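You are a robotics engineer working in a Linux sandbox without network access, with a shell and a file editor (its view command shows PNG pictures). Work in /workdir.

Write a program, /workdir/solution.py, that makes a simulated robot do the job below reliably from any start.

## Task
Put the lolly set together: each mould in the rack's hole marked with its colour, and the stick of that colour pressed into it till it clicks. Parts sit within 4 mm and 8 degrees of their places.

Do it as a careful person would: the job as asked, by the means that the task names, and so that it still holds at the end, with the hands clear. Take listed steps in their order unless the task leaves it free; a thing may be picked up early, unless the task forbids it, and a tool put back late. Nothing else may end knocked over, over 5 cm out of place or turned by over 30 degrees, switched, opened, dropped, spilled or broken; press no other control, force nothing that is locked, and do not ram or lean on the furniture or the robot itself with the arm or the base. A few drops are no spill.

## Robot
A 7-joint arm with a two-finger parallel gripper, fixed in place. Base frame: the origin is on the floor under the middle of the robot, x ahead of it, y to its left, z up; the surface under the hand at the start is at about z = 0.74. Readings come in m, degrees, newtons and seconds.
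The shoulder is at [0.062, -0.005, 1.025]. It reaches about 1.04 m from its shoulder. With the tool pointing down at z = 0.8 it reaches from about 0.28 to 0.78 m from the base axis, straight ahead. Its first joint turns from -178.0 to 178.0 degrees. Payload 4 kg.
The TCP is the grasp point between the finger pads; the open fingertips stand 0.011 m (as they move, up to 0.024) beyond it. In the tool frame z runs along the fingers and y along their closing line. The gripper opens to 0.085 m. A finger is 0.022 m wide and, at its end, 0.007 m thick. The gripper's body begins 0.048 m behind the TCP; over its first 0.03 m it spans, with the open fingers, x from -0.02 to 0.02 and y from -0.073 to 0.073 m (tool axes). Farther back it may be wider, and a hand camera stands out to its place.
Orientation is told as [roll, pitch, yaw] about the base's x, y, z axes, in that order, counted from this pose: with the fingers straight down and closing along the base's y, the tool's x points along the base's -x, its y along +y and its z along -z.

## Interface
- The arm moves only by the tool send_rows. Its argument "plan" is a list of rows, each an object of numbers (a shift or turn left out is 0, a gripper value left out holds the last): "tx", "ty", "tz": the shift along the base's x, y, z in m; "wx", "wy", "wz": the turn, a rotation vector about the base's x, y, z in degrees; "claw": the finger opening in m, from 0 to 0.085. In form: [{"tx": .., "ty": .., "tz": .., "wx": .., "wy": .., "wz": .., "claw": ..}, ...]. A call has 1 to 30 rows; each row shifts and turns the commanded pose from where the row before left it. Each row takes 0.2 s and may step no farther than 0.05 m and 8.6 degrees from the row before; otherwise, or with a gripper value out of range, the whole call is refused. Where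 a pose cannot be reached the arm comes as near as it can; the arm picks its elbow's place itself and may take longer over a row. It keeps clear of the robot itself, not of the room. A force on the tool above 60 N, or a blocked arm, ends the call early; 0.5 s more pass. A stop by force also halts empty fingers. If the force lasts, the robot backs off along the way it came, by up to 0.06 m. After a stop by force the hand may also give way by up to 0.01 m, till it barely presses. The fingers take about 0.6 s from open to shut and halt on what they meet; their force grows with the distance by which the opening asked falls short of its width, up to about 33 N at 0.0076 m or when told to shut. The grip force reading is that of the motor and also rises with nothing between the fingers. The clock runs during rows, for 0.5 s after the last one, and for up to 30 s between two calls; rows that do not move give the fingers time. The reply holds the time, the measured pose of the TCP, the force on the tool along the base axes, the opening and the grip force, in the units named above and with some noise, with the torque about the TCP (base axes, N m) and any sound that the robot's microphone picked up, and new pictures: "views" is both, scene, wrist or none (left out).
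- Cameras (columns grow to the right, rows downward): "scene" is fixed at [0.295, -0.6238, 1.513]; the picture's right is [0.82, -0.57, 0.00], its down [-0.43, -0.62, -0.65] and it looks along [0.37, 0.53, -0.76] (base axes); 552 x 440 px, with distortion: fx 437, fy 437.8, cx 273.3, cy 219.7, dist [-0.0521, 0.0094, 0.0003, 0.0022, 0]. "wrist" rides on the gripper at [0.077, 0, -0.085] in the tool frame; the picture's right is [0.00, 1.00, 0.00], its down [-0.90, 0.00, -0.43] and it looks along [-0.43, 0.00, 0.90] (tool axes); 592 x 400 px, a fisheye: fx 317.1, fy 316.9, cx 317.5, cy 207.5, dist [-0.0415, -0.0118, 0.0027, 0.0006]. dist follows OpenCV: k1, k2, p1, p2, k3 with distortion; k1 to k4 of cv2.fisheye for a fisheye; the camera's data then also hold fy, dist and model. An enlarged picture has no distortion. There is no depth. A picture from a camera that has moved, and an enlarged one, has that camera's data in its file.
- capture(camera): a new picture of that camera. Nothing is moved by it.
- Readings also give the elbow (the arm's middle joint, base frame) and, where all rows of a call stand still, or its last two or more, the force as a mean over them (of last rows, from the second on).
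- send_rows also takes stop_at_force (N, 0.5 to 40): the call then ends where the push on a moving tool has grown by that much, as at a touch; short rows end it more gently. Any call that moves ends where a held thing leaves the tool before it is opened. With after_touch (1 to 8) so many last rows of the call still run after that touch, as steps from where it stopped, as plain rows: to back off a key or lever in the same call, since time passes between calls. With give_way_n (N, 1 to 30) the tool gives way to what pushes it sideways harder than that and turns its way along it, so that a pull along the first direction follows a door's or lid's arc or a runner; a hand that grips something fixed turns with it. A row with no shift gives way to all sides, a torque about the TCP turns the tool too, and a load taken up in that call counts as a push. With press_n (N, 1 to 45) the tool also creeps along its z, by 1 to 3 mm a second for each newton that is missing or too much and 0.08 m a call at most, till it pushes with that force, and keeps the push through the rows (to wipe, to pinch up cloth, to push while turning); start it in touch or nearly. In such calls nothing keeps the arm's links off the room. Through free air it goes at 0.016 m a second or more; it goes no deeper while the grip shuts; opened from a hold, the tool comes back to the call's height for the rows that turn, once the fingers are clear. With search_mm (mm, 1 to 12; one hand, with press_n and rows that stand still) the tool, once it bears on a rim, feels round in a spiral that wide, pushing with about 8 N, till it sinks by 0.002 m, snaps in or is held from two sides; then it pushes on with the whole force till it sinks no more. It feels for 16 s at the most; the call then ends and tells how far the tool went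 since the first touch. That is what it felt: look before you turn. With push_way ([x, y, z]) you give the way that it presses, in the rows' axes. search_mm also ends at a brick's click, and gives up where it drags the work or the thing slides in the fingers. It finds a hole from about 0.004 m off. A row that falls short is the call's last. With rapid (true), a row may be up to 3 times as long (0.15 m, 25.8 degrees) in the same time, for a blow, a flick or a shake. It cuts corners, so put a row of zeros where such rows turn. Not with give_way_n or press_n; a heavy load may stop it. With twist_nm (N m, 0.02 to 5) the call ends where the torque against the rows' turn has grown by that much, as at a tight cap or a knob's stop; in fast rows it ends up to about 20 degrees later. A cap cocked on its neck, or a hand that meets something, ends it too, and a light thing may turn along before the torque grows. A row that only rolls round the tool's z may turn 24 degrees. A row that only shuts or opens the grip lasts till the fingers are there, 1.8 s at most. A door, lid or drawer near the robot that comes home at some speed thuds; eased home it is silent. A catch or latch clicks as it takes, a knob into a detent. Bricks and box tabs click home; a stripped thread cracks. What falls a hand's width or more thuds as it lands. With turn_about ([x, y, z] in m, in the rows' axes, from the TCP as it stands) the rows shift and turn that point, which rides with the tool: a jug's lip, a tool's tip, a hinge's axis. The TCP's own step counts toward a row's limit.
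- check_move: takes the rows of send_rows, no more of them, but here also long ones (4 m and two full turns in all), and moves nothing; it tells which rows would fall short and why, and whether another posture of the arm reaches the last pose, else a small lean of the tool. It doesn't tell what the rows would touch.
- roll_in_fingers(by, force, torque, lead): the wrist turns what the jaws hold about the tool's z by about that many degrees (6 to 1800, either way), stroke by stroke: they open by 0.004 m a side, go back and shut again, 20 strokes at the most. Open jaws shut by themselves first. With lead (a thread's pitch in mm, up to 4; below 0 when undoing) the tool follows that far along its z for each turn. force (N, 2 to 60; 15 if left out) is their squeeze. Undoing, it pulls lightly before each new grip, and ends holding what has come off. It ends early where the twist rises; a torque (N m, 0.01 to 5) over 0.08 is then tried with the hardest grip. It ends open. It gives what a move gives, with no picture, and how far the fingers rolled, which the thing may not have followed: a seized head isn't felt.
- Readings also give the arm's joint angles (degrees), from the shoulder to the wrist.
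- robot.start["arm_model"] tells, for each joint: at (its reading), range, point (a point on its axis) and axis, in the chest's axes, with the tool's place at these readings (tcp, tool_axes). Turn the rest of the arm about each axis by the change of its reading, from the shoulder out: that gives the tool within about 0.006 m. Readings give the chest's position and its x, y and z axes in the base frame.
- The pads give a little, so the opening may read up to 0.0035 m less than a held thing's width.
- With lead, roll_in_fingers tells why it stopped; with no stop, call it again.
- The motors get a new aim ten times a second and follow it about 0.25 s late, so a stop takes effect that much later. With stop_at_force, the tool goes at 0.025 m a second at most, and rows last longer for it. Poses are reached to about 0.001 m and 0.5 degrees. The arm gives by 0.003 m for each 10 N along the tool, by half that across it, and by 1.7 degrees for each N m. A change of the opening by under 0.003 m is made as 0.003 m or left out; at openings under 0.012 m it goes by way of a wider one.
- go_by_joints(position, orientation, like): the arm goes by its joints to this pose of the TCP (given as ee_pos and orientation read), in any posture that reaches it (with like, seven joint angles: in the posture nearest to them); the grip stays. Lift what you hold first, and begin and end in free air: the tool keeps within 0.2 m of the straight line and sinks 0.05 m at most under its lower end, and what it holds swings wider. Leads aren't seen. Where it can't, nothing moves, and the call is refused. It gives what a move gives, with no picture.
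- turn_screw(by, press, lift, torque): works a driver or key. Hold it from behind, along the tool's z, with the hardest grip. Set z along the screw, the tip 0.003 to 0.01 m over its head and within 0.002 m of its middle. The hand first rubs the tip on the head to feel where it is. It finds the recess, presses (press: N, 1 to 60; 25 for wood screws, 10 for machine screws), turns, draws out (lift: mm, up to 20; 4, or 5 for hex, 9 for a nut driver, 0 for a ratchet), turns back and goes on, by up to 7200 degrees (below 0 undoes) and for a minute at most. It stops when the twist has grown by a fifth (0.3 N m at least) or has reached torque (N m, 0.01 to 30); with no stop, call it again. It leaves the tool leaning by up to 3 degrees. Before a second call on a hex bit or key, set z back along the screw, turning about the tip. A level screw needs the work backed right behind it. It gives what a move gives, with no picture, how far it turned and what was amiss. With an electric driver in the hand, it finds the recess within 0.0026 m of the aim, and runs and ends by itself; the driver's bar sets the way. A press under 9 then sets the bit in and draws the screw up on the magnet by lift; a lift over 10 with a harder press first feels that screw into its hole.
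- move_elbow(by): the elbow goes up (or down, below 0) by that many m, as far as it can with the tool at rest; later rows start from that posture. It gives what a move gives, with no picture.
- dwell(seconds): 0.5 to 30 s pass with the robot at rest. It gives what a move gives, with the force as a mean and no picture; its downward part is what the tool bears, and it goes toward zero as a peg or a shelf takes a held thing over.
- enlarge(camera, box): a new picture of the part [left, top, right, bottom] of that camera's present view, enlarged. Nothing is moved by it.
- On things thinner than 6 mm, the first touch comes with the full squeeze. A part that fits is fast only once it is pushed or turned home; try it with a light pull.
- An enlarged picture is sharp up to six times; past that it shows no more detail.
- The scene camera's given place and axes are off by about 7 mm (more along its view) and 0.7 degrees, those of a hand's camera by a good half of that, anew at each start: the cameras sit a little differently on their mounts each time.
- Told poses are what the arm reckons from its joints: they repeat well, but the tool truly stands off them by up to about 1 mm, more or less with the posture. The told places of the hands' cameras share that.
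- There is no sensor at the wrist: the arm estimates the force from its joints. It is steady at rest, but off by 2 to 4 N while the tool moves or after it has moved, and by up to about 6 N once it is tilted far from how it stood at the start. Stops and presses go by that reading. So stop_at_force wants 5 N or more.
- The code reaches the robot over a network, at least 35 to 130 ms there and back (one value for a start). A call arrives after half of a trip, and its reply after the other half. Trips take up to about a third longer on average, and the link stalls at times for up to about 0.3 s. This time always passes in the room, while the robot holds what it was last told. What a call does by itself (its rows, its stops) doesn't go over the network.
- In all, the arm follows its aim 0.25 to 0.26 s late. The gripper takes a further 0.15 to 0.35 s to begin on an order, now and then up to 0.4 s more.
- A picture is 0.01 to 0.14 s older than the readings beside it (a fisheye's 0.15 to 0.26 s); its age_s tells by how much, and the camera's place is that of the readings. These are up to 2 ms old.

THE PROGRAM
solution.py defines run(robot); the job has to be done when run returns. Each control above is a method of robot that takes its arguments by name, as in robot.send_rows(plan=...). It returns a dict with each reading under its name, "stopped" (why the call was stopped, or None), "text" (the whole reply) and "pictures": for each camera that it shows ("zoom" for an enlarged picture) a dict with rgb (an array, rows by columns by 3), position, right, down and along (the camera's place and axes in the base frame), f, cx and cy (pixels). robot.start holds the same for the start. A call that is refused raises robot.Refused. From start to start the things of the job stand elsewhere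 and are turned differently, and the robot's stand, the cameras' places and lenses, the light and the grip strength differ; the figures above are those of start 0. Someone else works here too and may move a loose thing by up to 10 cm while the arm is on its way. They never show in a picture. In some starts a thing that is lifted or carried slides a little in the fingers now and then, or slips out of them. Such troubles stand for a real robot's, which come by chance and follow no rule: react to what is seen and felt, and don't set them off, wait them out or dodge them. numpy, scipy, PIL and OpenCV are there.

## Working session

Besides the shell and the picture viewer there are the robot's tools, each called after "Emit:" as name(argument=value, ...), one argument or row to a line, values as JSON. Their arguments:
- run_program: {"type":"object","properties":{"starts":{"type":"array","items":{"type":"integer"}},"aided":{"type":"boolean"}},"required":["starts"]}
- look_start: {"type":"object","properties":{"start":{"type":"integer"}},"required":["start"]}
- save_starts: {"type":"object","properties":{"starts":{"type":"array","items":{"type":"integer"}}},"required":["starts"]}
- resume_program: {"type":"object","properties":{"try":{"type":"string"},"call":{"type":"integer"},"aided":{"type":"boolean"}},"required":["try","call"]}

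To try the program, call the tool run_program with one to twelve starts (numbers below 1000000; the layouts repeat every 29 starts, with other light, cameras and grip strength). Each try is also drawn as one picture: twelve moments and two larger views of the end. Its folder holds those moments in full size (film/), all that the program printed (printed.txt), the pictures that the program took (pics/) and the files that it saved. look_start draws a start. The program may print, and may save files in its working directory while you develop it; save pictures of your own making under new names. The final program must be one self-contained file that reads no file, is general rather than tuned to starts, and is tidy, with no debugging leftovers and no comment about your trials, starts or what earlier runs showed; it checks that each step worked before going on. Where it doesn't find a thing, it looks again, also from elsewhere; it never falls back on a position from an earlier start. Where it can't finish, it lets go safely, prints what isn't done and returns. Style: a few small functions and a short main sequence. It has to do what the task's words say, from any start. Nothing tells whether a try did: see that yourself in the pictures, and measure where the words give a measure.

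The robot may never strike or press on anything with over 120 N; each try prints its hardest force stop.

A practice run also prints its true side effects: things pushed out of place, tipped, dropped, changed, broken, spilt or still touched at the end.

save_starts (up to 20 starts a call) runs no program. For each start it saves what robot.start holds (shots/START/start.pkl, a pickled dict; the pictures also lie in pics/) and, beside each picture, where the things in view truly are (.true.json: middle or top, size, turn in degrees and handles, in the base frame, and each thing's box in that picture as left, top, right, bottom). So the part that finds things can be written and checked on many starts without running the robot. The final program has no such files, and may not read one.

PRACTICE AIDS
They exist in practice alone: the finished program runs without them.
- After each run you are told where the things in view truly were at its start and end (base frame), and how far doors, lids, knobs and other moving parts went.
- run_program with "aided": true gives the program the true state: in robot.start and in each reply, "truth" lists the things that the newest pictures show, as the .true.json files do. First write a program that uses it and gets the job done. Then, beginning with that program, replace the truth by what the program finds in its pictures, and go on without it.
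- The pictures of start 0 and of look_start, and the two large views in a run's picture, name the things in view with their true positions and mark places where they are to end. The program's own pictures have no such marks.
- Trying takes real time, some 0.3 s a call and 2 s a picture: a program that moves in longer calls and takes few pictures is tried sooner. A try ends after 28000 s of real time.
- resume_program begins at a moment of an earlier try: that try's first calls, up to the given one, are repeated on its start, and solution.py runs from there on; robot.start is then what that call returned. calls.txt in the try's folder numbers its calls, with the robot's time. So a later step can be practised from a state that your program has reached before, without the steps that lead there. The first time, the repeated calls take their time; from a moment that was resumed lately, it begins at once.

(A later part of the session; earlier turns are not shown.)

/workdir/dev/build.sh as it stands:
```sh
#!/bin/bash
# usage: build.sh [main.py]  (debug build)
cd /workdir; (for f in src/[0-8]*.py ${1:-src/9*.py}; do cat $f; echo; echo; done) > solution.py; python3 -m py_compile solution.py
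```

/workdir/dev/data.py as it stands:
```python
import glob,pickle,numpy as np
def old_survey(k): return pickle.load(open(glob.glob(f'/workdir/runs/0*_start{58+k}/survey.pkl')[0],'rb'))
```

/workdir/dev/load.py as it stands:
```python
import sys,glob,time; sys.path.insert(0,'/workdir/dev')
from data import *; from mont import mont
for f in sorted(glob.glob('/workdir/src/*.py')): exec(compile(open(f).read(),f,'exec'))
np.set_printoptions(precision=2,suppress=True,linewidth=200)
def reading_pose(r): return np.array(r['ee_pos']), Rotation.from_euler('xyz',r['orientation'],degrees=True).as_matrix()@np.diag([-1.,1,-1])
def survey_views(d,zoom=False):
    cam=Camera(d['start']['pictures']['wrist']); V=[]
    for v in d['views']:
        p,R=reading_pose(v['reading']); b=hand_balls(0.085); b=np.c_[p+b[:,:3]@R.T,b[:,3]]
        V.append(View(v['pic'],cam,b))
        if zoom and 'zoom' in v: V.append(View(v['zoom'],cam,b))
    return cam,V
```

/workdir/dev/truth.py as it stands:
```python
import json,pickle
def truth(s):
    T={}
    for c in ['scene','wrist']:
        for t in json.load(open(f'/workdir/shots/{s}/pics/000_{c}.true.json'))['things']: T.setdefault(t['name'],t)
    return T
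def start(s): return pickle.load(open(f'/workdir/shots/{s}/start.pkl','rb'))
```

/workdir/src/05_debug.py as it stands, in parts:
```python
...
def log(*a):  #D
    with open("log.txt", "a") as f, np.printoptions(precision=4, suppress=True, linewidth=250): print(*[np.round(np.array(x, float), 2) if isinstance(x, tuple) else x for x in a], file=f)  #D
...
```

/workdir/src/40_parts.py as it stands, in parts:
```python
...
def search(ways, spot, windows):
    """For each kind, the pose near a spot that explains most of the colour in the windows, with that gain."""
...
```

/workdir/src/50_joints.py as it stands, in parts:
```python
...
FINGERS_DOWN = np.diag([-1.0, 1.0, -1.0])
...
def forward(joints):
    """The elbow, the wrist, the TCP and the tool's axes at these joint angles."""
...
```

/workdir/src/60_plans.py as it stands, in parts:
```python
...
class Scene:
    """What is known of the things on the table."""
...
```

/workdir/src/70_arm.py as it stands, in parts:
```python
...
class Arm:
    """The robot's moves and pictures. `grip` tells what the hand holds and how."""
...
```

Emit:
run_program(
  starts=[116,119,122,136],
  aided=true,
)

```text
start 116: the program ran to its end; ended at 4308 s after 2064 calls; force stops 0; side effects: lo stick pink is still touched; picture: runs/014_start116/film.png
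truly, at the start (base frame, m): lolly rack middle [0.63, -0.12, 0.762], turned -92.0 degrees; yellow lolly mould middle [0.414, -0.32, 0.779], turned -123.0 degrees; green lolly mould middle [0.731, 0.094, 0.779], turned -59.0 degrees; orange lolly mould middle [0.509, -0.423, 0.779], turned 30.0 degrees; pink lolly mould middle [0.529, 0.152, 0.779], turned -110.0 degrees; purple lolly mould middle [0.712, 0.234, 0.779], turned 4.0 degrees; yellow lolly stick middle [0.615, -0.341, 0.765], turned 99.0 degrees; green lolly stick middle [0.567, 0.254, 0.767], turned -39.0 degrees; orange lolly stick middle [0.73, -0.378, 0.767], turned -30.0 degrees; pink lolly stick middle [0.417, -0.17, 0.767], turned 155.0 degrees; purple lolly stick middle [0.43, -0.091, 0.767], turned 145.0 degrees; stick drainer middle [0.534, -0.135, 0.772], turned -90.0 degrees; leaflet middle [0.901, -0.12, 0.873], turned -83.0 degrees
truly, at the end (base frame, m): lolly rack middle [0.63, -0.12, 0.762], turned -92.0 degrees; yellow lolly mould middle [0.637, 0.012, 0.785], turned -38.0 degrees; green lolly mould middle [0.636, -0.054, 0.785], turned -58.0 degrees; orange lolly mould middle [0.633, -0.12, 0.785], turned 92.0 degrees; pink lolly mould middle [0.632, -0.186, 0.785], turned -109.0 degrees; purple lolly mould middle [0.629, -0.252, 0.785], turned -7.0 degrees; yellow lolly stick middle [0.61, -0.341, 0.765], turned 151.0 degrees; green lolly stick middle [0.567, 0.254, 0.767], turned -39.0 degrees; orange lolly stick middle [0.73, -0.378, 0.767], turned -30.0 degrees; pink lolly stick middle [0.457, -0.176, 0.941], turned 101.0 degrees; purple lolly stick middle [0.629, -0.252, 0.815], turned 146.0 degrees; stick drainer middle [0.534, -0.135, 0.772], turned -90.0 degrees
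n, as the arm stopped on its way: it found no way there; nothing moved.
Looking again, as the arm stopped on its way: it found no way there; nothing moved.
Looking again, as the arm stopped on its way: it found no way there; nothing moved.
Looking again, as the arm stopped on its way: it found no way there; nothing moved.
Looking again, as the arm stopped on its way: it found no way there; nothing moved.
Looking again, as the arm stopped on its way: it found no way there; nothing moved.
Looking again, as the arm stopped on its way: it found no way there; nothing moved.
Looking again, as the arm stopped on its way: it found no way there; nothing moved.
Looking again, as the arm stopped on its way: it found no way there; nothing moved.
Looking again, as the arm stopped on its way: it found no way there; nothing moved.
Looking again, as the arm stopped on its way: it found no way there; nothing moved.
Looking again, as the arm stopped on its way: it found no way there; nothing moved.
Looking again, as the arm stopped on its way: it found no way there; nothing moved.
Looking again, as the arm stopped on its way: it found no way there; nothing moved.
Looking again, as the arm stopped on its way: it found no way there; nothing moved.
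Looking again, as the arm stopped on its way: it found no way there; nothing moved.
Looking again, as the arm stopped on its way: it found no way there; nothing moved.
Looking again, as the arm stopped on its way: it found no way there; nothing moved.
Looking again, as the arm stopped on its way: it found no way there; nothing moved.
Looking again, as the arm stopped on its way: it found no way there; nothing moved.
Looking again, as the arm stopped on its way: it found no way there; nothing moved.
Looking again, as the arm stopped on its way: it found no way there; nothing moved.
Looking again, as the arm stopped on its way: it found no way there; nothing moved.
Looking again, as the arm stopped on its way: it found no way there; nothing moved.
Looking again, as the arm stopped on its way: it found no way there; nothing moved.
Looking again, as the arm stopped on its way: it found no way there; nothing moved.
Looking again, as the arm stopped on its way: it found no way there; nothing moved.
Looking again, as the arm stopped on its way: it found no way there; nothing moved.
Looking again, as the arm stopped on its way: it found no way there; nothing moved.
Not done: purple mould, yellow stick, green stick, orange stick, pink stick

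start 119: the program ran to its end; ended at 965 s after 474 calls; force stops 0; side effects: lo stick orange is still touched; picture: runs/014_start119/film.png
truly, at the start (base frame, m): lolly rack middle [0.632, -0.127, 0.762], turned -91.0 degrees; yellow lolly mould middle [0.718, -0.305, 0.779], turned 144.0 degrees; green lolly mould middle [0.579, 0.257, 0.779], turned 163.0 degrees; orange lolly mould middle [0.574, -0.458, 0.779], turned 132.0 degrees; pink lolly mould middle [0.532, 0.105, 0.779], turned -81.0 degrees; purple lolly mould middle [0.554, 0.188, 0.779], turned -119.0 degrees; yellow lolly stick middle [0.454, -0.065, 0.767], turned -38.0 degrees; green lolly stick middle [0.703, 0.215, 0.767], turned -32.0 degrees; orange lolly stick middle [0.495, -0.361, 0.767], turned 51.0 degrees; pink lolly stick middle [0.478, -0.124, 0.767], turned 46.0 degrees; purple lolly stick middle [0.657, 0.105, 0.767], turned -29.0 degrees; stick drainer middle [0.534, -0.135, 0.772], turned -90.0 degrees
truly, at the end (base frame, m): lolly rack middle [0.632, -0.127, 0.762], turned -91.0 degrees; yellow lolly mould middle [0.638, 0.005, 0.785], turned -157.0 degrees; green lolly mould middle [0.636, -0.061, 0.785], turned 125.0 degrees; orange lolly mould middle [0.635, -0.127, 0.785], turned 143.0 degrees; pink lolly mould middle [0.634, -0.193, 0.785], turned -93.0 degrees; purple lolly mould middle [0.634, -0.259, 0.785], turned -156.0 degrees; yellow lolly stick middle [0.447, -0.107, 0.766], turned 28.0 degrees; green lolly stick middle [0.703, 0.215, 0.767], turned -32.0 degrees; orange lolly stick middle [0.698, -0.186, 1.105], turned -173.0 degrees; pink lolly stick middle [0.634, -0.193, 0.815], turned -177.0 degrees; purple lolly stick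 middle [0.657, 0.105, 0.767], turned -29.0 degrees; leaflet middle [0.888, -0.245, 0.873], turned -89.0 degrees; stick drainer middle [0.534, -0.135, 0.772], turned -90.0 degrees
Looking again, as the arm stopped on its way: it found no way there; nothing moved.
Looking again, as the arm stopped on its way: it found no way there; nothing moved.
Looking again, as the arm stopped on its way: it found no way there; nothing moved.
Looking again, as the arm stopped on its way: it found no way there; nothing moved.
Looking again, as the arm stopped on its way: it found no way there; nothing moved.
Looking again, as the arm stopped on its way: it found no way there; nothing moved.
Looking again, as the arm stopped on its way: it found no way there; nothing moved.
Looking again, as the arm stopped on its way: it found no way there; nothing moved.
Looking again, as the arm stopped on its way: it found no way there; nothing moved.
Looking again, as the arm stopped on its way: it found no way there; nothing moved.
Looking again, as the arm stopped on its way: it found no way there; nothing moved.
Looking again, as the arm stopped on its way: it found no way there; nothing moved.
Looking again, as the arm stopped on its way: it found no way there; nothing moved.
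Looking again, as the arm stopped on its way: it found no way there; nothing moved.
Looking again, as the arm stopped on its way: it found no way there; nothing moved.
Looking again, as the arm stopped on its way: it found no way there; nothing moved.
Looking again, as the arm stopped on its way: it found no way there; nothing moved.
Looking again, as the arm stopped on its way: it found no way there; nothing moved.
Looking again, as the arm stopped on its way: it found no way there; nothing moved.
Looking again, as the arm stopped on its way: it found no way there; nothing moved.
Looking again, as the arm stopped on its way: it found no way there; nothing moved.
Looking again, as the arm stopped on its way: it found no way there; nothing moved.
Looking again, as the arm stopped on its way: it found no way there; nothing moved.
Looking again, as the arm stopped on its way: it found no way there; nothing moved.
Looking again, as the arm stopped on its way: it found no way there; nothing moved.
Looking again, as the arm stopped on its way: it found no way there; nothing moved.
Looking again, as the arm stopped on its way: it found no way there; nothing moved.
Looking again, as the arm stopped on its way: it found no way there; nothing moved.
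Looking again, as the arm stopped on its way: it found no way there; nothing moved.
Not done: yellow stick, green stick, orange stick, purple stick

start 122: the program ran to its end; ended at 2646 s after 1651 calls; force stops 0; side effects: lo stick yellow on the floor; picture: runs/014_start122/film.png
truly, at the start (base frame, m): lolly rack middle [0.546, 0.454, 0.762], turned -51.0 degrees; yellow lolly mould middle [0.704, 0.253, 0.779], turned -46.0 degrees; green lolly mould middle [0.352, 0.579, 0.779], turned -15.0 degrees; orange lolly mould middle [0.74, 0.111, 0.779], turned 132.0 degrees; pink lolly mould middle [0.411, 0.249, 0.779], turned 34.0 degrees; purple lolly mould middle [0.233, 0.341, 0.779], turned 125.0 degrees; yellow lolly stick middle [0.562, 0.214, 0.767], turned -7.0 degrees; green lolly stick middle [0.256, 0.6, 0.767], turned -149.0 degrees; orange lolly stick middle [0.684, 0.039, 0.767], turned -54.0 degrees; pink lolly stick middle [0.66, 0.132, 0.767], turned -52.0 degrees; purple lolly stick middle [0.203, 0.503, 0.767], turned -142.0 degrees; stick drainer middle [0.508, 0.318, 0.772], turned -45.0 degrees
truly, at the end (base frame, m): lolly rack middle [0.546, 0.454, 0.762], turned -51.0 degrees; yellow lolly mould middle [0.464, 0.559, 0.785], turned -21.0 degrees; green lolly mould middle [0.506, 0.507, 0.785], turned -27.0 degrees; orange lolly mould middle [0.547, 0.456, 0.785], turned 176.0 degrees; pink lolly mould middle [0.589, 0.405, 0.785], turned 129.0 degrees; purple lolly mould middle [0.631, 0.353, 0.785], turned 176.0 degrees; green lolly stick middle [0.506, 0.507, 0.815], turned 132.0 degrees; orange lolly stick middle [0.67, 0.024, 0.767], turned -103.0 degrees; pink lolly stick middle [0.66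, 0.132, 0.767], turned -52.0 degrees; purple lolly stick middle [0.631, 0.353, 0.815], turned -159.0 degrees; stick drainer middle [0.508, 0.318, 0.772], turned -45.0 degrees
ved.
Looking again, as the arm stopped on its way: it found no way there; nothing moved.
Looking again, as the arm stopped on its way: it found no way there; nothing moved.
Looking again, as the arm stopped on its way: it found no way there; nothing moved.
Looking again, as the arm stopped on its way: it found no way there; nothing moved.
Looking again, as the arm stopped on its way: it found no way there; nothing moved.
Looking again, as the arm stopped on its way: it found no way there; nothing moved.
Looking again, as the arm stopped on its way: it found no way there; nothing moved.
Looking again, as the arm stopped on its way: it found no way there; nothing moved.
Looking again, as the arm stopped on its way: it found no way there; nothing moved.
Looking again, as the arm stopped on its way: it found no way there; nothing moved.
Looking again, as the arm stopped on its way: it found no way there; nothing moved.
Looking again, as the arm stopped on its way: it found no way there; nothing moved.
Looking again, as the arm stopped on its way: it found no way there; nothing moved.
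Looking again, as the arm stopped on its way: it found no way there; nothing moved.
Looking again, as the arm stopped on its way: it found no way there; nothing moved.
Looking again, as the arm stopped on its way: it found no way there; nothing moved.
Looking again, as the arm stopped on its way: it found no way there; nothing moved.
Looking again, as the arm stopped on its way: it found no way there; nothing moved.
Looking again, as the arm stopped on its way: it found no way there; nothing moved.
Looking again, as the arm stopped on its way: it found no way there; nothing moved.
Looking again, as the arm stopped on its way: it found no way there; nothing moved.
Looking again, as the arm stopped on its way: it found no way there; nothing moved.
Looking again, as the arm stopped on its way: it found no way there; nothing moved.
Looking again, as the arm stopped on its way: it found no way there; nothing moved.
Looking again, as the arm stopped on its way: it found no way there; nothing moved.
Looking again, as the arm stopped on its way: it found no way there; nothing moved.
Looking again, as the arm stopped on its way: it found no way there; nothing moved.
Looking again, as the arm stopped on its way: it found no way there; nothing moved.
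Not done: yellow mould, green mould, orange mould, pink mould, purple mould, yellow stick, green stick, orange stick, pink stick, purple stick

start 136: the program ran to its end; ended at 1023 s after 422 calls; force stops 0; side effects: lo stick yellow is still touched; picture: runs/014_start136/film.png
truly, at the start (base frame, m): lolly rack middle [0.695, -0.17, 0.762], turned -66.0 degrees; yellow lolly mould middle [0.407, -0.201, 0.779], turned -139.0 degrees; green lolly mould middle [0.521, 0.253, 0.779], turned -92.0 degrees; orange lolly mould middle [0.489, -0.402, 0.779], turned -29.0 degrees; pink lolly mould middle [0.546, 0.124, 0.779], turned -154.0 degrees; purple lolly mould middle [0.598, 0.194, 0.779], turned 73.0 degrees; yellow lolly stick middle [0.5, -0.142, 0.767], turned 44.0 degrees; green lolly stick middle [0.695, 0.126, 0.767], turned 124.0 degrees; orange lolly stick middle [0.536, -0.053, 0.801], turned -93.0 degrees; pink lolly stick middle [0.475, 0.1, 0.767], turned -59.0 degrees; purple lolly stick middle [0.453, 0.045, 0.767], turned 62.0 degrees; stick drainer middle [0.534, -0.135, 0.772], turned -90.0 degrees
truly, at the end (base frame, m): lolly rack middle [0.695, -0.17, 0.762], turned -66.0 degrees; yellow lolly mould middle [0.645, -0.047, 0.785], turned -68.0 degrees; green lolly mould middle [0.672, -0.107, 0.785], turned -152.0 degrees; orange lolly mould middle [0.698, -0.168, 0.785], turned -5.0 degrees; pink lolly mould middle [0.724, -0.228, 0.785], turned -118.0 degrees; purple lolly mould middle [0.751, -0.289, 0.785], turned 1.0 degrees; yellow lolly stick middle [0.946, -0.207, 1.061], turned 169.0 degrees; green lolly stick middle [0.672, -0.107, 0.815], turned 121.0 degrees; orange lolly stick middle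 [0.698, -0.168, 0.815], turned -83.0 degrees; pink lolly stick middle [0.475, 0.1, 0.767], turned -59.0 degrees; purple lolly stick middle [0.453, 0.045, 0.767], turned 62.0 degrees; leaflet middle [0.936, -0.14, 0.873], turned -90.0 degrees
.
Looking again, as the arm stopped on its way: it found no way there; nothing moved.
Looking again, as the arm stopped on its way: it found no way there; nothing moved.
Looking again, as the arm stopped on its way: it found no way there; nothing moved.
Looking again, as the arm stopped on its way: it found no way there; nothing moved.
Looking again, as the arm stopped on its way: it found no way there; nothing moved.
Looking again, as the arm stopped on its way: it found no way there; nothing moved.
Looking again, as the arm stopped on its way: it found no way there; nothing moved.
Looking again, as the arm stopped on its way: it found no way there; nothing moved.
Looking again, as the arm stopped on its way: it found no way there; nothing moved.
Looking again, as the arm stopped on its way: it found no way there; nothing moved.
Looking again, as the arm stopped on its way: it found no way there; nothing moved.
Looking again, as the arm stopped on its way: it found no way there; nothing moved.
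Looking again, as the arm stopped on its way: it found no way there; nothing moved.
Looking again, as the arm stopped on its way: it found no way there; nothing moved.
Looking again, as the arm stopped on its way: it found no way there; nothing moved.
Looking again, as the arm stopped on its way: it found no way there; nothing moved.
Looking again, as the arm stopped on its way: it found no way there; nothing moved.
Looking again, as the arm stopped on its way: it found no way there; nothing moved.
Looking again, as the arm stopped on its way: it found no way there; nothing moved.
Looking again, as the arm stopped on its way: it found no way there; nothing moved.
Looking again, as the arm stopped on its way: it found no way there; nothing moved.
Looking again, as the arm stopped on its way: it found no way there; nothing moved.
Looking again, as the arm stopped on its way: it found no way there; nothing moved.
Looking again, as the arm stopped on its way: it found no way there; nothing moved.
Looking again, as the arm stopped on its way: it found no way there; nothing moved.
Looking again, as the arm stopped on its way: it found no way there; nothing moved.
Looking again, as the arm stopped on its way: it found no way there; nothing moved.
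Looking again, as the arm stopped on its way: it found no way there; nothing moved.
Looking again, as the arm stopped on its way: it found no way there; nothing moved.
Not done: green mould, yellow stick, pink stick, purple stick
```

```bash
cd /workdir; cat > dev/ev.sh <<'EOF'
#!/bin/bash
# ev.sh RUNDIR : main events
grep -nE "^(TAKE|PUT|SETBACK|lowered|searched)" runs/$1*/log.txt | cut -c1-${2:-170} | awk '{k=$0; sub(/^[0-9]+:/,"",k); if(k==p){c++} else {if(c)print "   x"c; c=0; print}; p=k} END{if(c)print "   x"c}'
EOF
chmod +x dev/ev.sh; for s in 116 119 122 136; do echo == $s; dev/ev.sh 014_start$s 130 | grep -v mould | grep -v lowered | head -24; done
```

```text
== 116
273:TAKE purple stick False 5.633456077299377 [0.0163 0.     0.0251] [-0.9063  0.     -0.4226] 0.008 0.032 [-0.1825  0.0476 -0.982
297:PUT purple stick False [ 0.44   -0.04    0.7673] [ 0.1417 -0.8953  0.4224] 0.3624876565844258 [-0.      0.0002 -1.    ]
321:TAKE purple stick True 3.7862791541297174 [-0.0277  0.      0.0306] [-0.9397  0.      0.342 ] 0.016 0.04 [ 0.1282 -0.6952 -0.7
350:PUT purple stick True [ 0.6284 -0.2516  0.8136] [-0. -0. -1.] 1.6874804442726448 [ 0.8585  0.3822 -0.342 ]
382:TAKE pink stick True 7.9484400874756025 [-0.0362  0.      0.0292] [-0.9781  0.      0.2079] 0.016 0.027 [-0.0438 -0.6    -0.79
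413:PUT pink stick False [ 0.4    -0.16    0.7673] [0.5851 0.6923 0.4224] 1.8262973835025276 [ 0.3883  0.4595 -0.7988]
425:SETBACK the rack or the drainer is not where it was
485:SETBACK the arm stopped on its way: it found no way there; nothing moved
   x103
== 119
282:TAKE pink stick False 6.38151515684379 [0.0163 0.     0.0251] [-0.9063  0.     -0.4226] 0.008 0.032 [ 0.0549  0.366  -0.929 ] 
307:PUT pink stick False [0.52   0.16   0.7673] [ 0.735  -0.5305  0.4224] 0.3736976081112726 [-0.1173 -0.1477 -0.982 ]
332:TAKE pink stick True 3.6530060913862026 [-0.0277  0.      0.0306] [-0.9397  0.      0.342 ] 0.016 0.04 [ 0.5824 -0.4006 -0.707
357:PUT pink stick True [ 0.6338 -0.1929  0.8136] [-0. -0. -1.] 1.6584402336589932 [ 0.7602  0.5523 -0.342 ]
387:TAKE yellow stick True 4.19579870114214 [0.0289 0.     0.0266] [0.9781 0.     0.2079] 0.016 0.04 [ 0.1317  0.587  -0.7988] 2
410:PUT yellow stick True [0.6384 0.0054 0.8136] [-0. -0. -1.] 1.8516723952723482 [ 0.6545 -0.7269 -0.2079]
425:PUT yellow stick False [ 0.44   -0.1     0.7673] [0.4497 0.787  0.4224] 0.7265343859805584 [ 0.0804  0.5566 -0.8269]
453:TAKE yellow stick True 3.3870925043117124 [0.0289 0.     0.0266] [0.9781 0.     0.2079] 0.016 0.04 [ 0.3072  0.5173 -0.7988] 2
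476:PUT yellow stick True [0.6387 0.0051 0.8136] [-0. -0. -1.] 1.7751180123233872 [ 0.4891 -0.8471 -0.2079]
492:PUT yellow stick False [ 0.44   -0.1     0.7673] [0.4497 0.787  0.4224] 0.7086492419276609 [ 0.0955  0.581  -0.8083]
520:TAKE yellow stick True 3.3801282591348394 [0.0289 0.     0.0266] [0.9781 0.     0.2079] 0.016 0.04 [ 0.2918  0.5261 -0.7988] 2
543:PUT yellow stick True [0.6387 0.0051 0.8136] [-0. -0. -1.] 1.7721032054002386 [ 0.4891 -0.8471 -0.2079]
559:PUT yellow stick False [ 0.44   -0.1     0.7673] [0.4497 0.787  0.4224] 0.6590478717789434 [ 0.0744  0.5467 -0.834 ]
587:TAKE yellow stick True 3.3817796048303728 [0.0289 0.     0.0266] [0.9781 0.     0.2079] 0.016 0.04 [ 0.2945  0.5246 -0.7988] 2
610:PUT yellow stick True [0.6394 0.0053 0.8136] [-0. -0. -1.] 1.7698285755571466 [ 0.4891 -0.8471 -0.2079]
633:SETBACK the yellow stick met something on its way down
707:PUT yellow stick False [ 0.44   -0.1     0.7673] [0.4497 0.787  0.4224] 0.7756015811445729 [ 0.0874  0.5679 -0.8185]
733:TAKE yellow stick True 3.296091051765238 [0.0289 0.     0.0266] [0.9781 0.     0.2079] 0.016 0.04 [ 0.2426  0.5505 -0.7988] 2
756:PUT yellow stick True [0.6376 0.0053 0.8136] [-0. -0. -1.] 1.7062550074230045 [ 0.4891 -0.8471 -0.2079]
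772:PUT yellow stick False [ 0.44   -0.1     0.7673] [0.4497 0.787  0.4224] 0.6662707399747673 [ 0.0711  0.5413 -0.8378]
800:TAKE yellow stick True 3.2904350793955084 [0.0289 0.     0.0266] [0.9781 0.     0.2079] 0.016 0.04 [ 0.2338  0.5543 -0.7988] 2
823:PUT yellow stick True [0.6379 0.0057 0.8136] [-0. -0. -1.] 1.6997799012515067 [ 0.4891 -0.8471 -0.2079]
839:PUT yellow stick False [ 0.44   -0.1     0.7673] [0.4497 0.787  0.4224] 0.6473248995440914 [ 0.0624  0.5267 -0.8477]
867:TAKE yellow stick True 3.3080493425111612 [0.0289 0.     0.0266] [0.9781 0.     0.2079] 0.016 0.04 [ 0.2553  0.5448 -0.7988] 2
== 122
286:TAKE purple stick True 4.389443590959093 [-0.0289  0.      0.0266] [-0.9781  0.      0.2079] 0.016 0.04 [-0.1648  0.5786 -0.79
310:PUT purple stick True [0.6316 0.353  0.8136] [-0. -0. -1.] 2.1262052390892148 [ 0.8936 -0.3978 -0.2079]
339:TAKE green stick True 3.4203243965375805 [0.0242 0.     0.0374] [0.8192 0.     0.5736] 0.016 0.04 [ 0.7449  0.4415 -0.5002] 2
346:searched [0.264  0.5822 0.7673] [0.8916 0.1631 0.4224] [0.96 1.  ]
347:TAKE green stick True 4.835068409686198 [0.0289 0.     0.0266] [0.9781 0.     0.2079] 0.016 0.04 [ 0.5463  0.3067 -0.7794] 2
370:PUT green stick True [0.509  0.5085 0.8136] [-0. -0. -1.] 2.051814506361245 [ 0.9568 -0.2034 -0.2079]
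398:TAKE yellow stick False 8.86077943817056 [-0.01    0.0086  0.035 ] [0. 1. 0.] 0.0102 0.0342 [ 0.2306  0.511  -0.8281] 3
429:PUT yellow stick False [0.38   0.26   0.7673] [ 0.7342 -0.5316  0.4224] 0.5211228595818426 [ 0.2127 -0.4107 -0.8866]
441:PUT yellow stick False [0.38   0.26   0.7673] [ 0.7342 -0.5316  0.4224] 0.2107763295401729 [ 0.1838 -0.3896 -0.9025]
464:TAKE yellow stick True 3.435059313596062 [-0.0289  0.      0.0266] [-0.9781  0.      0.2079] 0.016 0.04 [ 0.4967 -0.3394 -0.79
488:PUT yellow stick False [0.4    0.24   0.7673] [ 0.6966 -0.58    0.4224] 0.6696307699883054 [ 0.4623 -0.385  -0.7988]
496:SETBACK the rack or the drainer is not where it was
535:SETBACK the arm stopped on its way: it found no way there; nothing moved
548:SETBACK the yellow stick slipped out of the fingers
569:SETBACK the arm stopped on its way: it found no way there; nothing moved
   x97
== 136
286:TAKE orange stick True 0.9456311827165269 [0.   0.   0.05] [0. 0. 1.] 0.016 0.04 [-0.0216  0.0148 -0.9997] 2
311:PUT orange stick True [ 0.6977 -0.1676  0.8136] [-0. -0. -1.] 0.39879415442990646 [ 0.  0. -1.]
338:TAKE green stick True 3.509618269234946 [-0.0289  0.      0.0266] [-0.9781  0.      0.2079] 0.016 0.04 [ 0.3384 -0.4974 -0.798
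361:PUT green stick True [ 0.6707 -0.1079  0.8136] [-0. -0. -1.] 1.8598999484328977 [ 0.4891 -0.8471 -0.2079]
391:TAKE pink stick True 4.7608688702491975 [-0.0289  0.      0.0266] [-0.9781  0.      0.2079] 0.016 0.04 [-0.598   0.0661 -0.798
414:TAKE pink stick True 4.0767334448498325 [-0.0289  0.      0.0266] [-0.9781  0.      0.2079] 0.016 0.04 [-0.5971  0.0734 -0.798
432:SETBACK the fingers met something at the pink stick
660:TAKE yellow stick False 9.159425766807882 [0.01   0.0086 0.035 ] [0. 1. 0.] 0.0102 0.0342 [ 0.231  -0.4007 -0.8866] 3
687:PUT yellow stick False [ 0.4    -0.22    0.7673] [0.6726 0.6076 0.4224] 0.5880773707330547 [ 0.3134  0.2832 -0.9064]
689:SETBACK the arm stopped on its way: it found no way there; nothing moved
   x102
```

```bash
cd /workdir
for s in 116 119 122 136; do echo == $s; grep -n -B6 -m1 "SETBACK the arm stopped" runs/014_start$s/log.txt | cut -c1-230; done; for s in 116 119 122 136; do grep "  view" runs/014_start$s/log.txt | tail -1; done; du -sh runs/014*; ls -l --time-style=full-iso runs/014_start*/log.txt runs/014_start136/view0{01,10,20,30,40}.pkl
```

```text
== 116
479-  rows 1 {'views': 'wrist'}
480-   > 400.2 [ 0.4899 -0.19    0.9859] [-0.2, 39.0, 155.8] F [-4.1, 1.8, 0.6] w 0.0156 34.8 [-82.  19. -70. 126.  73.  22. -69.] 
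481-  view 46 cpu 95
482-found purple mould [ 0.6278 -0.2513  0.785 ] [ 0.0002  0.0006 -1.    ] [0.84 0.6 ]
483-found purple stick [ 0.629  -0.2515  0.8149] [ 0.01    0.0063 -0.9999] [0.85 0.7 ]
484-  go [-64.  31. -30.  95. 107. -30. -70.]
485:SETBACK the arm stopped on its way: it found no way there; nothing moved
== 119
1076-  rows 20 {'stop_at_force': 15}
1077-   > 875.0 [0.4889 0.1866 0.8696] [0.3, -45.2, -29.6] F [1.0, 0.5, -0.4] w 0.0159 30.8 [ 54.  35.   4. 119.  73.  45.  37.] 
1078-PUT orange stick True [ 0.6356 -0.127   0.8136] [-0. -0. -1.] 1.7330546713846955 [ 0.8585  0.3822 -0.342 ]
1079-  go [ 33.  25.   6. 119.  77.  21.  22.]
1080-   > 877.1 [0.5705 0.1324 0.9118] [30.9, -24.0, -66.8] F [-0.6, -0.4, 0.3] w 0.0159 30.5 [ 32.  25.   7. 119.  76.  20.  23.] 
1081-  go [-17.  29.   4. 113.  82. -33. -13.]
1082:SETBACK the arm stopped on its way: it found no way there; nothing moved
== 122
529-  go [ 75.  -8.  -0. 121.   0.  30.  -0.]
530-   > 434.3 [0.1692 0.4009 1.0724] [0.1, 37.1, -105.2] F [-0.4, 1.8, 0.3] w 0.0156 27.2 [ 75.  -8.   0. 121.   0.  30.   0.] 
531-  rows 1 {'views': 'wrist'}
532-   > 435.1 [0.1696 0.4007 1.0725] [0.1, 37.1, -105.3] F [-0.2, 1.8, 0.2] w 0.0156 28.1 [ 75.  -8.   0. 121.   0.  30.   0.] 
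533-  view 51 cpu 89
534-  go [110.  -8.  -0. 121.   0.  30.  -0.]
535:SETBACK the arm stopped on its way: it found no way there; nothing moved
== 136
683-  rows 1 {}
684-   > 708.2 [ 0.4818 -0.1216  0.7925] [25.7, 10.5, -170.3] F [1.1, -1.2, 0.2] w 0.0108 24.0 [ -6.  37.  -8. 125.  83.  28. -71.] 
685-  rows 30 {'stop_at_force': 15}
686-   > 714.9 [ 0.4547 -0.0735  0.8929] [25.2, 10.4, -170.8] F [1.4, -0.7, -1.6] w 0.0108 23.9 [ -6.  21. -19. 123.  55.  41. -48.] 
687-PUT yellow stick False [ 0.4    -0.22    0.7673] [0.6726 0.6076 0.4224] 0.5880773707330547 [ 0.3134  0.2832 -0.9064]
688-  go [-27.  21.  -9. 114. 102.  -9. -16.]
689:SETBACK the arm stopped on its way: it found no way there; nothing moved
  view 840 cpu 899
  view 104 cpu 225
  view 735 cpu 192
  view 109 cpu 423
822M	runs/014_start116
109M	runs/014_start119
782M	runs/014_start122
117M	runs/014_start136
-rw-r--r-- 1 agent agent 483580 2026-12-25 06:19:39.114009077 +0000 runs/014_start116/log.txt
-rw-r--r-- 1 agent agent  97196 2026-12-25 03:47:52.213727751 +0000 runs/014_start119/log.txt
-rw-r--r-- 1 agent agent 294995 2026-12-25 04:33:28.053604887 +0000 runs/014_start122/log.txt
-rw-r--r-- 1 agent agent  83374 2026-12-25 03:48:40.001725605 +0000 runs/014_start136/log.txt
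-rw-r--r-- 1 agent agent 713031 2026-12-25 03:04:26.093844789 +0000 runs/014_start136/view001.pkl
-rw-r--r-- 1 agent agent 714722 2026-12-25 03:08:27.872493082 +0000 runs/014_start136/view010.pkl
-rw-r--r-- 1 agent agent 714729 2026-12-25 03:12:32.197012131 +0000 runs/014_start136/view020.pkl
-rw-r--r-- 1 agent agent 714722 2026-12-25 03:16:37.017161942 +0000 runs/014_start136/view030.pkl
-rw-r--r-- 1 agent agent 714584 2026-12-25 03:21:07.978106899 +0000 runs/014_start136/view040.pkl
```

```bash
cd /workdir; sed -n 1,75p runs/014_start119/log.txt | cut -c1-200 | grep -v "^  go\|rows"
```

```text
   > 0.0 [ 0.4052 -0.3191  1.0869] [0.0, 0.0, 0.0] F [0.0, 0.0, 0.0] w 0.0853 0.0 [ -32.   22.   18.   72.   -7.   87. -131.] 
   > 3.1 [ 0.4145 -0.267   1.0991] [-7.8, -1.7, 51.3] F [0.7, 0.4, 1.2] w 0.0853 0.0 [-29.  12.  12.  84.  -4.  77. -88.] 
   > 6.1 [ 0.4201 -0.2113  1.1074] [-12.3, 9.7, 102.9] F [0.0, 0.3, -0.8] w 0.0853 0.1 [-28.   3.   4.  94.  -2.  67. -43.] 
   > 9.0 [ 0.4174 -0.1531  1.1114] [0.1, 23.8, 156.6] F [-0.7, 0.0, 2.1] w 0.0853 0.1 [-22.  -6.   1. 105.   0.  57.  -0.] 
   > 9.8 [ 0.4174 -0.1533  1.1112] [0.1, 23.8, 156.5] F [-0.7, 0.0, 2.1] w 0.0853 0.0 [-22.  -6.   1. 105.   0.  57.  -0.] 
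  view 1 cpu 1
   > 12.1 [0.4427 0.0666 1.1107] [0.3, 24.0, -170.1] F [-0.4, -1.4, 0.3] w 0.0853 0.1 [  9.  -6.  -1. 106.   0.  57.   0.] 
   > 12.9 [0.4428 0.0659 1.1106] [0.2, 24.0, -170.2] F [-0.4, -1.5, 0.3] w 0.0853 0.1 [  9.  -6.  -1. 106.   0.  57.   0.] 
  view 2 cpu 1
   > 15.1 [0.3449 0.2641 1.1109] [-0.1, 23.9, -137.3] F [1.3, -0.9, -0.1] w 0.0853 0.0 [ 39.  -6.  -3. 105.  -1.  57.   1.] 
   > 15.9 [0.3452 0.2637 1.111 ] [-0.2, 23.9, -137.4] F [1.3, -1.1, 0.0] w 0.0853 0.1 [ 39.  -6.  -3. 105.  -1.  57.   1.] 
  view 3 cpu 1
fingers [0.9054 0.8919] [ 0.0017 -0.0007  0.0031  0.      0.      0.    ]
locate True [ 0.6352 -0.1252  4.7005] 0.7093253968253969
   > 19.4 [ 0.5204 -0.1005  1.0913] [-0.2, 45.1, 167.8] F [0.3, 2.5, 2.2] w 0.0853 0.1 [-11.  -4.   2. 120.  -1.  20.   2.] 
   > 20.2 [ 0.5204 -0.1003  1.0914] [-0.1, 45.1, 167.9] F [0.2, 2.4, 2.3] w 0.0853 0.1 [-11.  -4.   2. 120.  -1.  20.   2.] 
  view 4 cpu 2
locate True [ 0.8897 -0.2433  4.7413] 0.7817109144542773
   > 24.0 [ 0.4586 -0.3626  1.036 ] [0.2, 6.1, 137.6] F [0.8, 0.8, 0.6] w 0.0853 0.2 [-42.  28.   0.  72.   0.  74.  -0.] 
   > 24.9 [ 0.4588 -0.3624  1.0359] [0.2, 6.1, 137.7] F [0.7, 0.8, 0.7] w 0.0853 0.1 [-42.  28.   0.  72.   0.  74.  -0.] 
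  view 5 cpu 2
   > 27.1 [ 0.5862 -0.114   1.0354] [0.3, 6.0, 167.6] F [-0.2, -1.1, -0.1] w 0.0853 0.0 [-12.  28.   0.  72.   0.  74.  -0.] 
   > 27.9 [ 0.5862 -0.1143  1.0355] [0.2, 6.0, 167.6] F [-0.3, -1.1, -0.3] w 0.0853 0.1 [-12.  28.  -0.  72.   0.  74.  -0.] 
  view 6 cpu 2
   > 30.1 [0.5736 0.1641 1.0353] [-0.1, 6.2, -162.4] F [-0.7, -1.2, -0.1] w 0.0853 0.1 [17. 28. -1. 72.  0. 74. -0.] 
   > 30.8 [0.5727 0.1637 1.0354] [-0.2, 6.2, -162.5] F [-0.9, -1.3, -0.3] w 0.0853 0.0 [17. 28. -1. 72.  0. 74. -0.] 
  view 7 cpu 2
locate True [ 0.5336 -0.1336  1.5733] 0.7448028673835125
fixtures [0.7101 0.8351 0.646 ] [array([ 0.6353, -0.1268,  4.6976]), array([ 0.5336, -0.1345,  1.5704]), array([ 0.8898, -0.2452,  4.739 ])] [ 0.0017 -0.0007  0.0031 -0.0054  0.0062  0.0003]
found green mould [0.579  0.2582 0.779 ] [-0. -0. -1.] [0.94 4.8 ]
found green stick [0.7032 0.2159 0.7673] [-0.5437 -0.7252  0.4224] [0.94 5.  ]
found orange mould [ 0.5733 -0.4571  0.779 ] [-0. -0. -1.] [0.95 4.48]
found orange stick [ 0.4952 -0.3606  0.7673] [ 0.1769 -0.889   0.4224] [0.82 4.18]
found pink mould [0.5319 0.1061 0.779 ] [-0. -0. -1.] [0.93 5.  ]
found pink stick [ 0.4778 -0.1233  0.7673] [-0.9049  0.0532  0.4224] [0.89 3.14]
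found purple mould [0.5538 0.1883 0.779 ] [-0. -0. -1.] [0.93 4.77]
found purple stick [0.657  0.1056 0.7673] [-0.177   0.889   0.4224] [0.91 4.98]
found yellow mould [ 0.7169 -0.3041  0.779 ] [-0. -0. -1.] [0.94 4.58]
found yellow stick [ 0.454  -0.0636  0.7673] [0.1984 0.8844 0.4224] [0.87 4.99]
TAKE purple mould True 0.8201542238026686 [0.     0.     0.0378] [0. 0. 1.] 0.0385 0.0625 [ 0.  0. -1.] 2
   > 62.0 [0.5727 0.1637 1.0354] [-0.1, 6.2, -162.5] F [-0.9, -1.2, -0.3] w 0.0624 0.1 [17. 28. -1. 72.  0. 74. -0.] 
   > 63.6 [0.5537 0.1884 0.8764] [0.0, -0.2, -143.9] F [-0.9, 0.1, 2.0] w 0.062 0.0 [20. 39. -1. 83.  0. 58. 15.] 
   > 64.4 [0.5538 0.1884 0.8767] [0.0, -0.2, -144.0] F [-0.8, 0.0, 2.0] w 0.062 0.0 [20. 39. -1. 83.  0. 58. 15.] 
  view 8 cpu 54
fixture rack [0.48 0.79] [ 0.2782 -1.106   0.0338]
sight purple mould [ 0.5001 -0.3619  0.    ] [0.5543 0.1879 0.779 ] [-0. -0. -1.] [0.94 0.95]
   > 65.6 [0.5541 0.1884 0.8565] [0.0, 0.3, -144.0] F [-0.2, -0.2, 1.2] w 0.062 0.0 [20. 40. -1. 85.  0. 55. 15.] 
   > 66.4 [0.5541 0.1883 0.8568] [0.0, 0.3, -144.0] F [-0.3, -0.1, 1.2] w 0.062 0.0 [20. 40. -1. 85.  0. 54. 15.] 
  view 9 cpu 54
fixture rack [0.45 0.8 ] [-0.2964 -0.4403 -0.0546]
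sight purple mould [-0.0934 -0.1165  0.    ] [0.5542 0.1878 0.779 ] [-0. -0. -1.] [0.94 0.94]
stray purple 33.790291280312495
   > 69.1 [0.5541 0.1869 0.8167] [0.0, -0.2, -144.0] F [-0.6, -0.1, 2.0] w 0.062 0.1 [20. 44. -1. 87.  1. 50. 15.] 
```

```bash
cd /workdir; cat > dev/t7.py <<'EOF'
from load import *
import re
def nums(s): return np.array([float(x) for x in re.findall(r'-?\d+\.?\d*',s)])
seen=set(); ok=[]
for run in sorted(glob.glob('runs/014*')):
    L=open(run+'/log.txt').read().split('\n'); cur=None
    for i,l in enumerate(L):
        if l.startswith('   >'): cur=nums(re.search(r' w \S+ \S+ \[(.*?)\]',l).group(1))
        if l.startswith('  go'):
            g=nums(l); bad=L[i+1].startswith('SETBACK the arm stopped')
            key=(tuple((cur/5).round()),tuple((g/5).round()))
            if key in seen: continue
            seen.add(key)
            if bad: print('BAD',run[-3:],cur.astype(int),g.astype(int),forward(cur)[2],forward(g)[2])
            elif L[i+1].startswith('   >'):
                got=nums(re.search(r' w \S+ \S+ \[(.*?)\]',L[i+1]).group(1)); ok.append(np.abs(got-g).max())
                if cur[5]*g[5]<0 or np.abs(got-g).max()>12 or g[0]>85: print('ok ',run[-3:],cur.astype(int),g.astype(int),got.astype(int))
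print(len(ok),np.percentile(ok,[50,90,99]))
from truth import start
print([(j['range']) for j in start(0)['arm_model']['joints']] if 'joints' in start(0)['arm_model'] else start(0)['arm_model'])
EOF
python3 dev/t7.py | cut -c1-220 | head -60
```

```text
ok  116 [ 16  28   6 111  61  30  16] [ -7  31   5 104  74  -2  -5] [ -7  31   5 104  66  -2   2]
ok  116 [-53  45   2  90  86 -35 -14] [-20  38   1  94  64  18  12] [-20  38   0  94  63  18  13]
BAD 116 [-82  19 -70 126  73  22 -69] [-64  31 -30  95 107 -30 -70] [ 0.49 -0.2   0.98] [ 0.67 -0.3   1.08]
BAD 116 [-82  19 -70 126  73  22 -69] [-64  31 -30  95 108 -30 -70] [ 0.49 -0.2   0.98] [ 0.67 -0.29  1.08]
BAD 116 [-27  46   1  64 -68  21  91] [  -2   49    6   62 -106  -33   77] [ 0.87 -0.31  1.07] [ 0.88 -0.25  1.07]
BAD 116 [-31  48  -6  63 -60  19  88] [  -4   50    2   61 -104  -34   77] [ 0.87 -0.31  1.05] [ 0.88 -0.24  1.06]
BAD 116 [-93  16 -81 129  71  21 -68] [-69  31 -36  98 106 -29 -69] [ 0.47 -0.19  0.99] [ 0.66 -0.28  1.09]
BAD 116 [-94  17 -82 129  70  21 -67] [-69  31 -36  98 106 -29 -68] [ 0.47 -0.19  0.99] [ 0.66 -0.28  1.09]
BAD 116 [-93  17 -81 129  70  22 -67] [-69  31 -35  97 106 -28 -68] [ 0.47 -0.19  0.98] [ 0.65 -0.3   1.09]
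BAD 116 [ 76 -16  88 133  70  21 -67] [ 36   4  62 111  94 -12 -68] [ 0.45 -0.18  0.98] [ 0.61 -0.19  1.2 ]
BAD 116 [ 76 -16  87 133  71  20 -68] [ 36   4  62 111  94 -13 -68] [ 0.45 -0.17  0.99] [ 0.62 -0.18  1.2 ]
BAD 116 [ 76 -16  88 133  71  20 -68] [ 36   4  62 111  94 -13 -68] [ 0.45 -0.18  0.98] [ 0.62 -0.18  1.2 ]
BAD 116 [ 76 -16  87 133  70  21 -67] [ 36   4  61 111  94 -12 -68] [ 0.45 -0.17  0.98] [ 0.62 -0.18  1.2 ]
BAD 116 [-92  16 -80 129  71  21 -68] [-69  31 -35  98 106 -29 -69] [ 0.47 -0.19  0.99] [ 0.65 -0.29  1.08]
BAD 116 [ 75 -16  87 133  71  20 -68] [ 15  14  49 100 106 -29 -68] [ 0.45 -0.18  0.99] [ 0.66 -0.18  1.18]
BAD 116 [ 75 -16  87 133  70  21 -67] [ 35   4  61 111  94 -12 -67] [ 0.45 -0.18  0.98] [ 0.61 -0.19  1.2 ]
BAD 116 [ 75 -16  87 133  70  20 -67] [ 15  15  48 100 106 -29 -68] [ 0.45 -0.18  0.99] [ 0.67 -0.17  1.17]
ok  119 [ 32  28   7 110  77  20  19] [  5  32   5 102  86 -10  -3] [  4  32   4 102  86  -9  -2]
ok  119 [  3  38  17  94 109  -7  -2] [20 42 12 91 97 33 15] [21 42 12 92 97 33 15]
BAD 119 [ 32  25   7 119  76  20  23] [-17  29   4 113  82 -33 -13] [0.57 0.12 0.91] [ 0.66 -0.05  0.95]
ok  119 [-31  44  -1  55 -69  23  94] [-15  46   4  54 -91  -7  86] [-15  46   4  54 -93  -7  88]
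BAD 119 [ 35  28  41 102 -94 -35  57] [ 52  11  86 136 -54  18  55] [ 0.67 -0.18  1.14] [ 0.41 -0.16  0.95]
BAD 119 [ 35  28  41 102 -94 -35  57] [ -5  11  20 104 -47  11  28] [ 0.67 -0.18  1.14] [ 0.65 -0.21  1.14]
ok  122 [ 52  40   8  91  48  15 131] [ 57  27  16 130  94 -39 139] [ 54  26  12 130  94 -37 139]
ok  122 [  68   60   -5   82 -100  -85   38] [112  47   0 112 -93 -59  24] [111  47  -1 112 -93 -59  24]
ok  122 [111  47  -1 112 -93 -59  24] [101  44  -4 108 -97 -57  32] [100  44  -5 108 -96 -57  32]
ok  122 [100  44  -5 108 -96 -57  32] [ 99  43  -5 108 -99 -55  33] [ 98  43  -6 107 -99 -55  33]
ok  122 [ 98  43  -6 107 -99 -55  33] [  90   38  -12  105 -111  -47   39] [  89   38  -13  105 -110  -47   39]
ok  122 [  30   40    8   92  -78   -6 -117] [   7   32   14  115  -67   43 -105] [   6   31   12  115  -66   42 -104]
BAD 122 [ 75  -8   0 121   0  30   0] [110  -8   0 121   0  30   0] [0.17 0.4  1.07] [-0.08  0.39  1.07]
BAD 122 [ 70  -7  -2 106  -1  57   1] [110  -8   0 121   0  30   0] [0.17 0.37 1.11] [-0.08  0.39  1.07]
ok  136 [ 18  19 -11  99   0  27  46] [ 15  17  -9 116 -51 -27  29] [ 16  17  -7 116 -50 -27  28]
ok  136 [  8  50   0  69 -72  -2  16] [  2  51  -3  60 -54  31   9] [  2  51  -3  60 -53  31   9]
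ok  136 [ -8  32  27  93  33  29 -35] [ 29  27  51 130  67 -24 -71] [ 27  24  48 132  64 -21 -68]
ok  136 [-17  53   7  61 104 -27 -85] [   8   53    7   63   71   28 -101] [   7   52    7   63   71   27 -100]
BAD 136 [ -6  21 -19 123  55  41 -48] [-27  21  -9 114 102  -9 -16] [ 0.46 -0.07  0.89] [ 0.63 -0.14  0.98]
BAD 136 [-23  50   0  59 -72  29  95] [   0   48    0   62 -107  -26   80] [ 0.91 -0.2   1.06] [ 0.92 -0.13  1.07]
BAD 136 [-24  50  -2  59 -72  28  95] [   0   49    1   62 -108  -25   80] [ 0.91 -0.21  1.07] [ 0.92 -0.13  1.05]
ok  136 [ -83   16  -79  137  116   20 -112] [-63  31 -39 101 129 -30 -89] [-65  34 -43 100 134 -28 -93]
BAD 136 [-22  50   2  59 106 -30 -85] [  1  48   1  62  72  25 -99] [ 0.91 -0.2   1.06] [ 0.92 -0.12  1.07]
BAD 136 [-22  50   2  59 106 -30 -85] [ -2  22   1  82  53  14 -42] [ 0.91 -0.2   1.06] [ 0.8  -0.1   1.22]
422 [1. 4. 8.]
{'at': [23.29, 15.09, -18.74, 85.57, 4.83, 80.1, 137.68], 'range': [[-175.0, 175.0], [-126.0, 126.0], [-175.0, 175.0], [2.0, 145.0], [-175.0, 175.0], [-117.0, 117.0], [-175.0, 175.0]], 'point': [[0.06, 0.0, -0.1284], [0.
```

```bash
cd /workdir; rm runs/014_start116/view{1,2,3,4,5,6,7,8}??.pkl runs/014_start122/view{1,2,3,4,5,6,7}??.pkl; cat > dev/exp3.py <<'EOF'
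def go(robot,arm,q,like=True,tag=''):
    _,_,tcp,axes=forward(np.array(q,float)); o=Rotation.from_matrix(axes@FINGERS_DOWN).as_euler("xyz",degrees=True); a=arm.joints.copy()
    try:
        r=robot.go_by_joints(position=tcp.tolist(),orientation=o.tolist(),**({'like':[float(x) for x in q]} if like else {})); arm.joints=np.array(r['joint angles']); ok=True; msg=r['stopped']
    except robot.Refused as e: ok=False; msg=str(e)
    log('GO',tag,'ok ' if ok else 'BAD',a.round(0),np.round(q),arm.joints.round(0) if ok else '',msg); return ok
def run(robot):
    scene=Scene(); arm=Arm(robot,scene); log(list(robot.start.keys()))
    def far(q):
        for k in (1,2,3,5):
            if all(go(robot,arm,p,tag=f'far{k}') for p in np.linspace(arm.joints,q,k+1)[1:]): return True
    far([75,-8,0,121,0,30,0])
    for j in (110,100,90,100,110): go(robot,arm,[j,-8,0,121,0,30,0],tag='J1')
    go(robot,arm,[110,-8,0,121,0,30,0],False,'nolike'); far([45,0,0,90,0,50,0])
    for A,B in (([-22,35,2,59,106,-30,-85],[1,33,1,62,72,25,-99]),([32,0,7,119,76,20,23],[-17,4,4,113,82,-33,-13]),([-6,-4,-19,123,55,41,-48],[-27,-4,-9,114,102,-9,-16]),([-27,26,1,64,-68,21,91],[-2,29,6,62,-106,-33,77])):
        A,B=np.array(A,float),np.array(B,float); A[0]+=45; B[0]+=45
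        if not far(A): continue
        if go(robot,arm,B,tag='direct'): continue
        t=A[5]/(A[5]-B[5]); M=A+t*(B-A)
        go(robot,arm,M,tag='zero'); go(robot,arm,B,tag='then')
EOF
dev/build.sh dev/exp3.py
```

```text
(no output)
```

Emit:
run_program(
  starts=[122],
)

```text
start 122: the program ran to its end; ended at 56 s after 16 calls; force stops 0; side effects: none; picture: runs/015_start122/film.png
truly, at the start (base frame, m): lolly rack middle [0.546, 0.454, 0.762], turned -51.0 degrees; yellow lolly mould middle [0.704, 0.253, 0.779], turned -46.0 degrees; green lolly mould middle [0.352, 0.579, 0.779], turned -15.0 degrees; orange lolly mould middle [0.74, 0.111, 0.779], turned 132.0 degrees; pink lolly mould middle [0.411, 0.249, 0.779], turned 34.0 degrees; purple lolly mould middle [0.233, 0.341, 0.779], turned 125.0 degrees; yellow lolly stick middle [0.562, 0.214, 0.767], turned -7.0 degrees; green lolly stick middle [0.256, 0.6, 0.767], turned -149.0 degrees; orange lolly stick middle [0.684, 0.039, 0.767], turned -54.0 degrees; pink lolly stick middle [0.66, 0.132, 0.767], turned -52.0 degrees; purple lolly stick middle [0.203, 0.503, 0.767], turned -142.0 degrees; stick drainer middle [0.508, 0.318, 0.772], turned -45.0 degrees
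truly, at the end (base frame, m): lolly rack middle [0.546, 0.454, 0.762], turned -51.0 degrees; yellow lolly mould middle [0.704, 0.253, 0.779], turned -46.0 degrees; green lolly mould middle [0.352, 0.579, 0.779], turned -15.0 degrees; orange lolly mould middle [0.74, 0.111, 0.779], turned 132.0 degrees; pink lolly mould middle [0.411, 0.249, 0.779], turned 34.0 degrees; purple lolly mould middle [0.233, 0.341, 0.779], turned 125.0 degrees; yellow lolly stick middle [0.562, 0.214, 0.767], turned -7.0 degrees; green lolly stick middle [0.256, 0.6, 0.767], turned -149.0 degrees; orange lolly stick middle [0.684, 0.039, 0.767], turned -54.0 degrees; pink lolly stick middle [0.66, 0.132, 0.767], turned -52.0 degrees; purple lolly stick middle [0.203, 0.503, 0.767], turned -142.0 degrees
```

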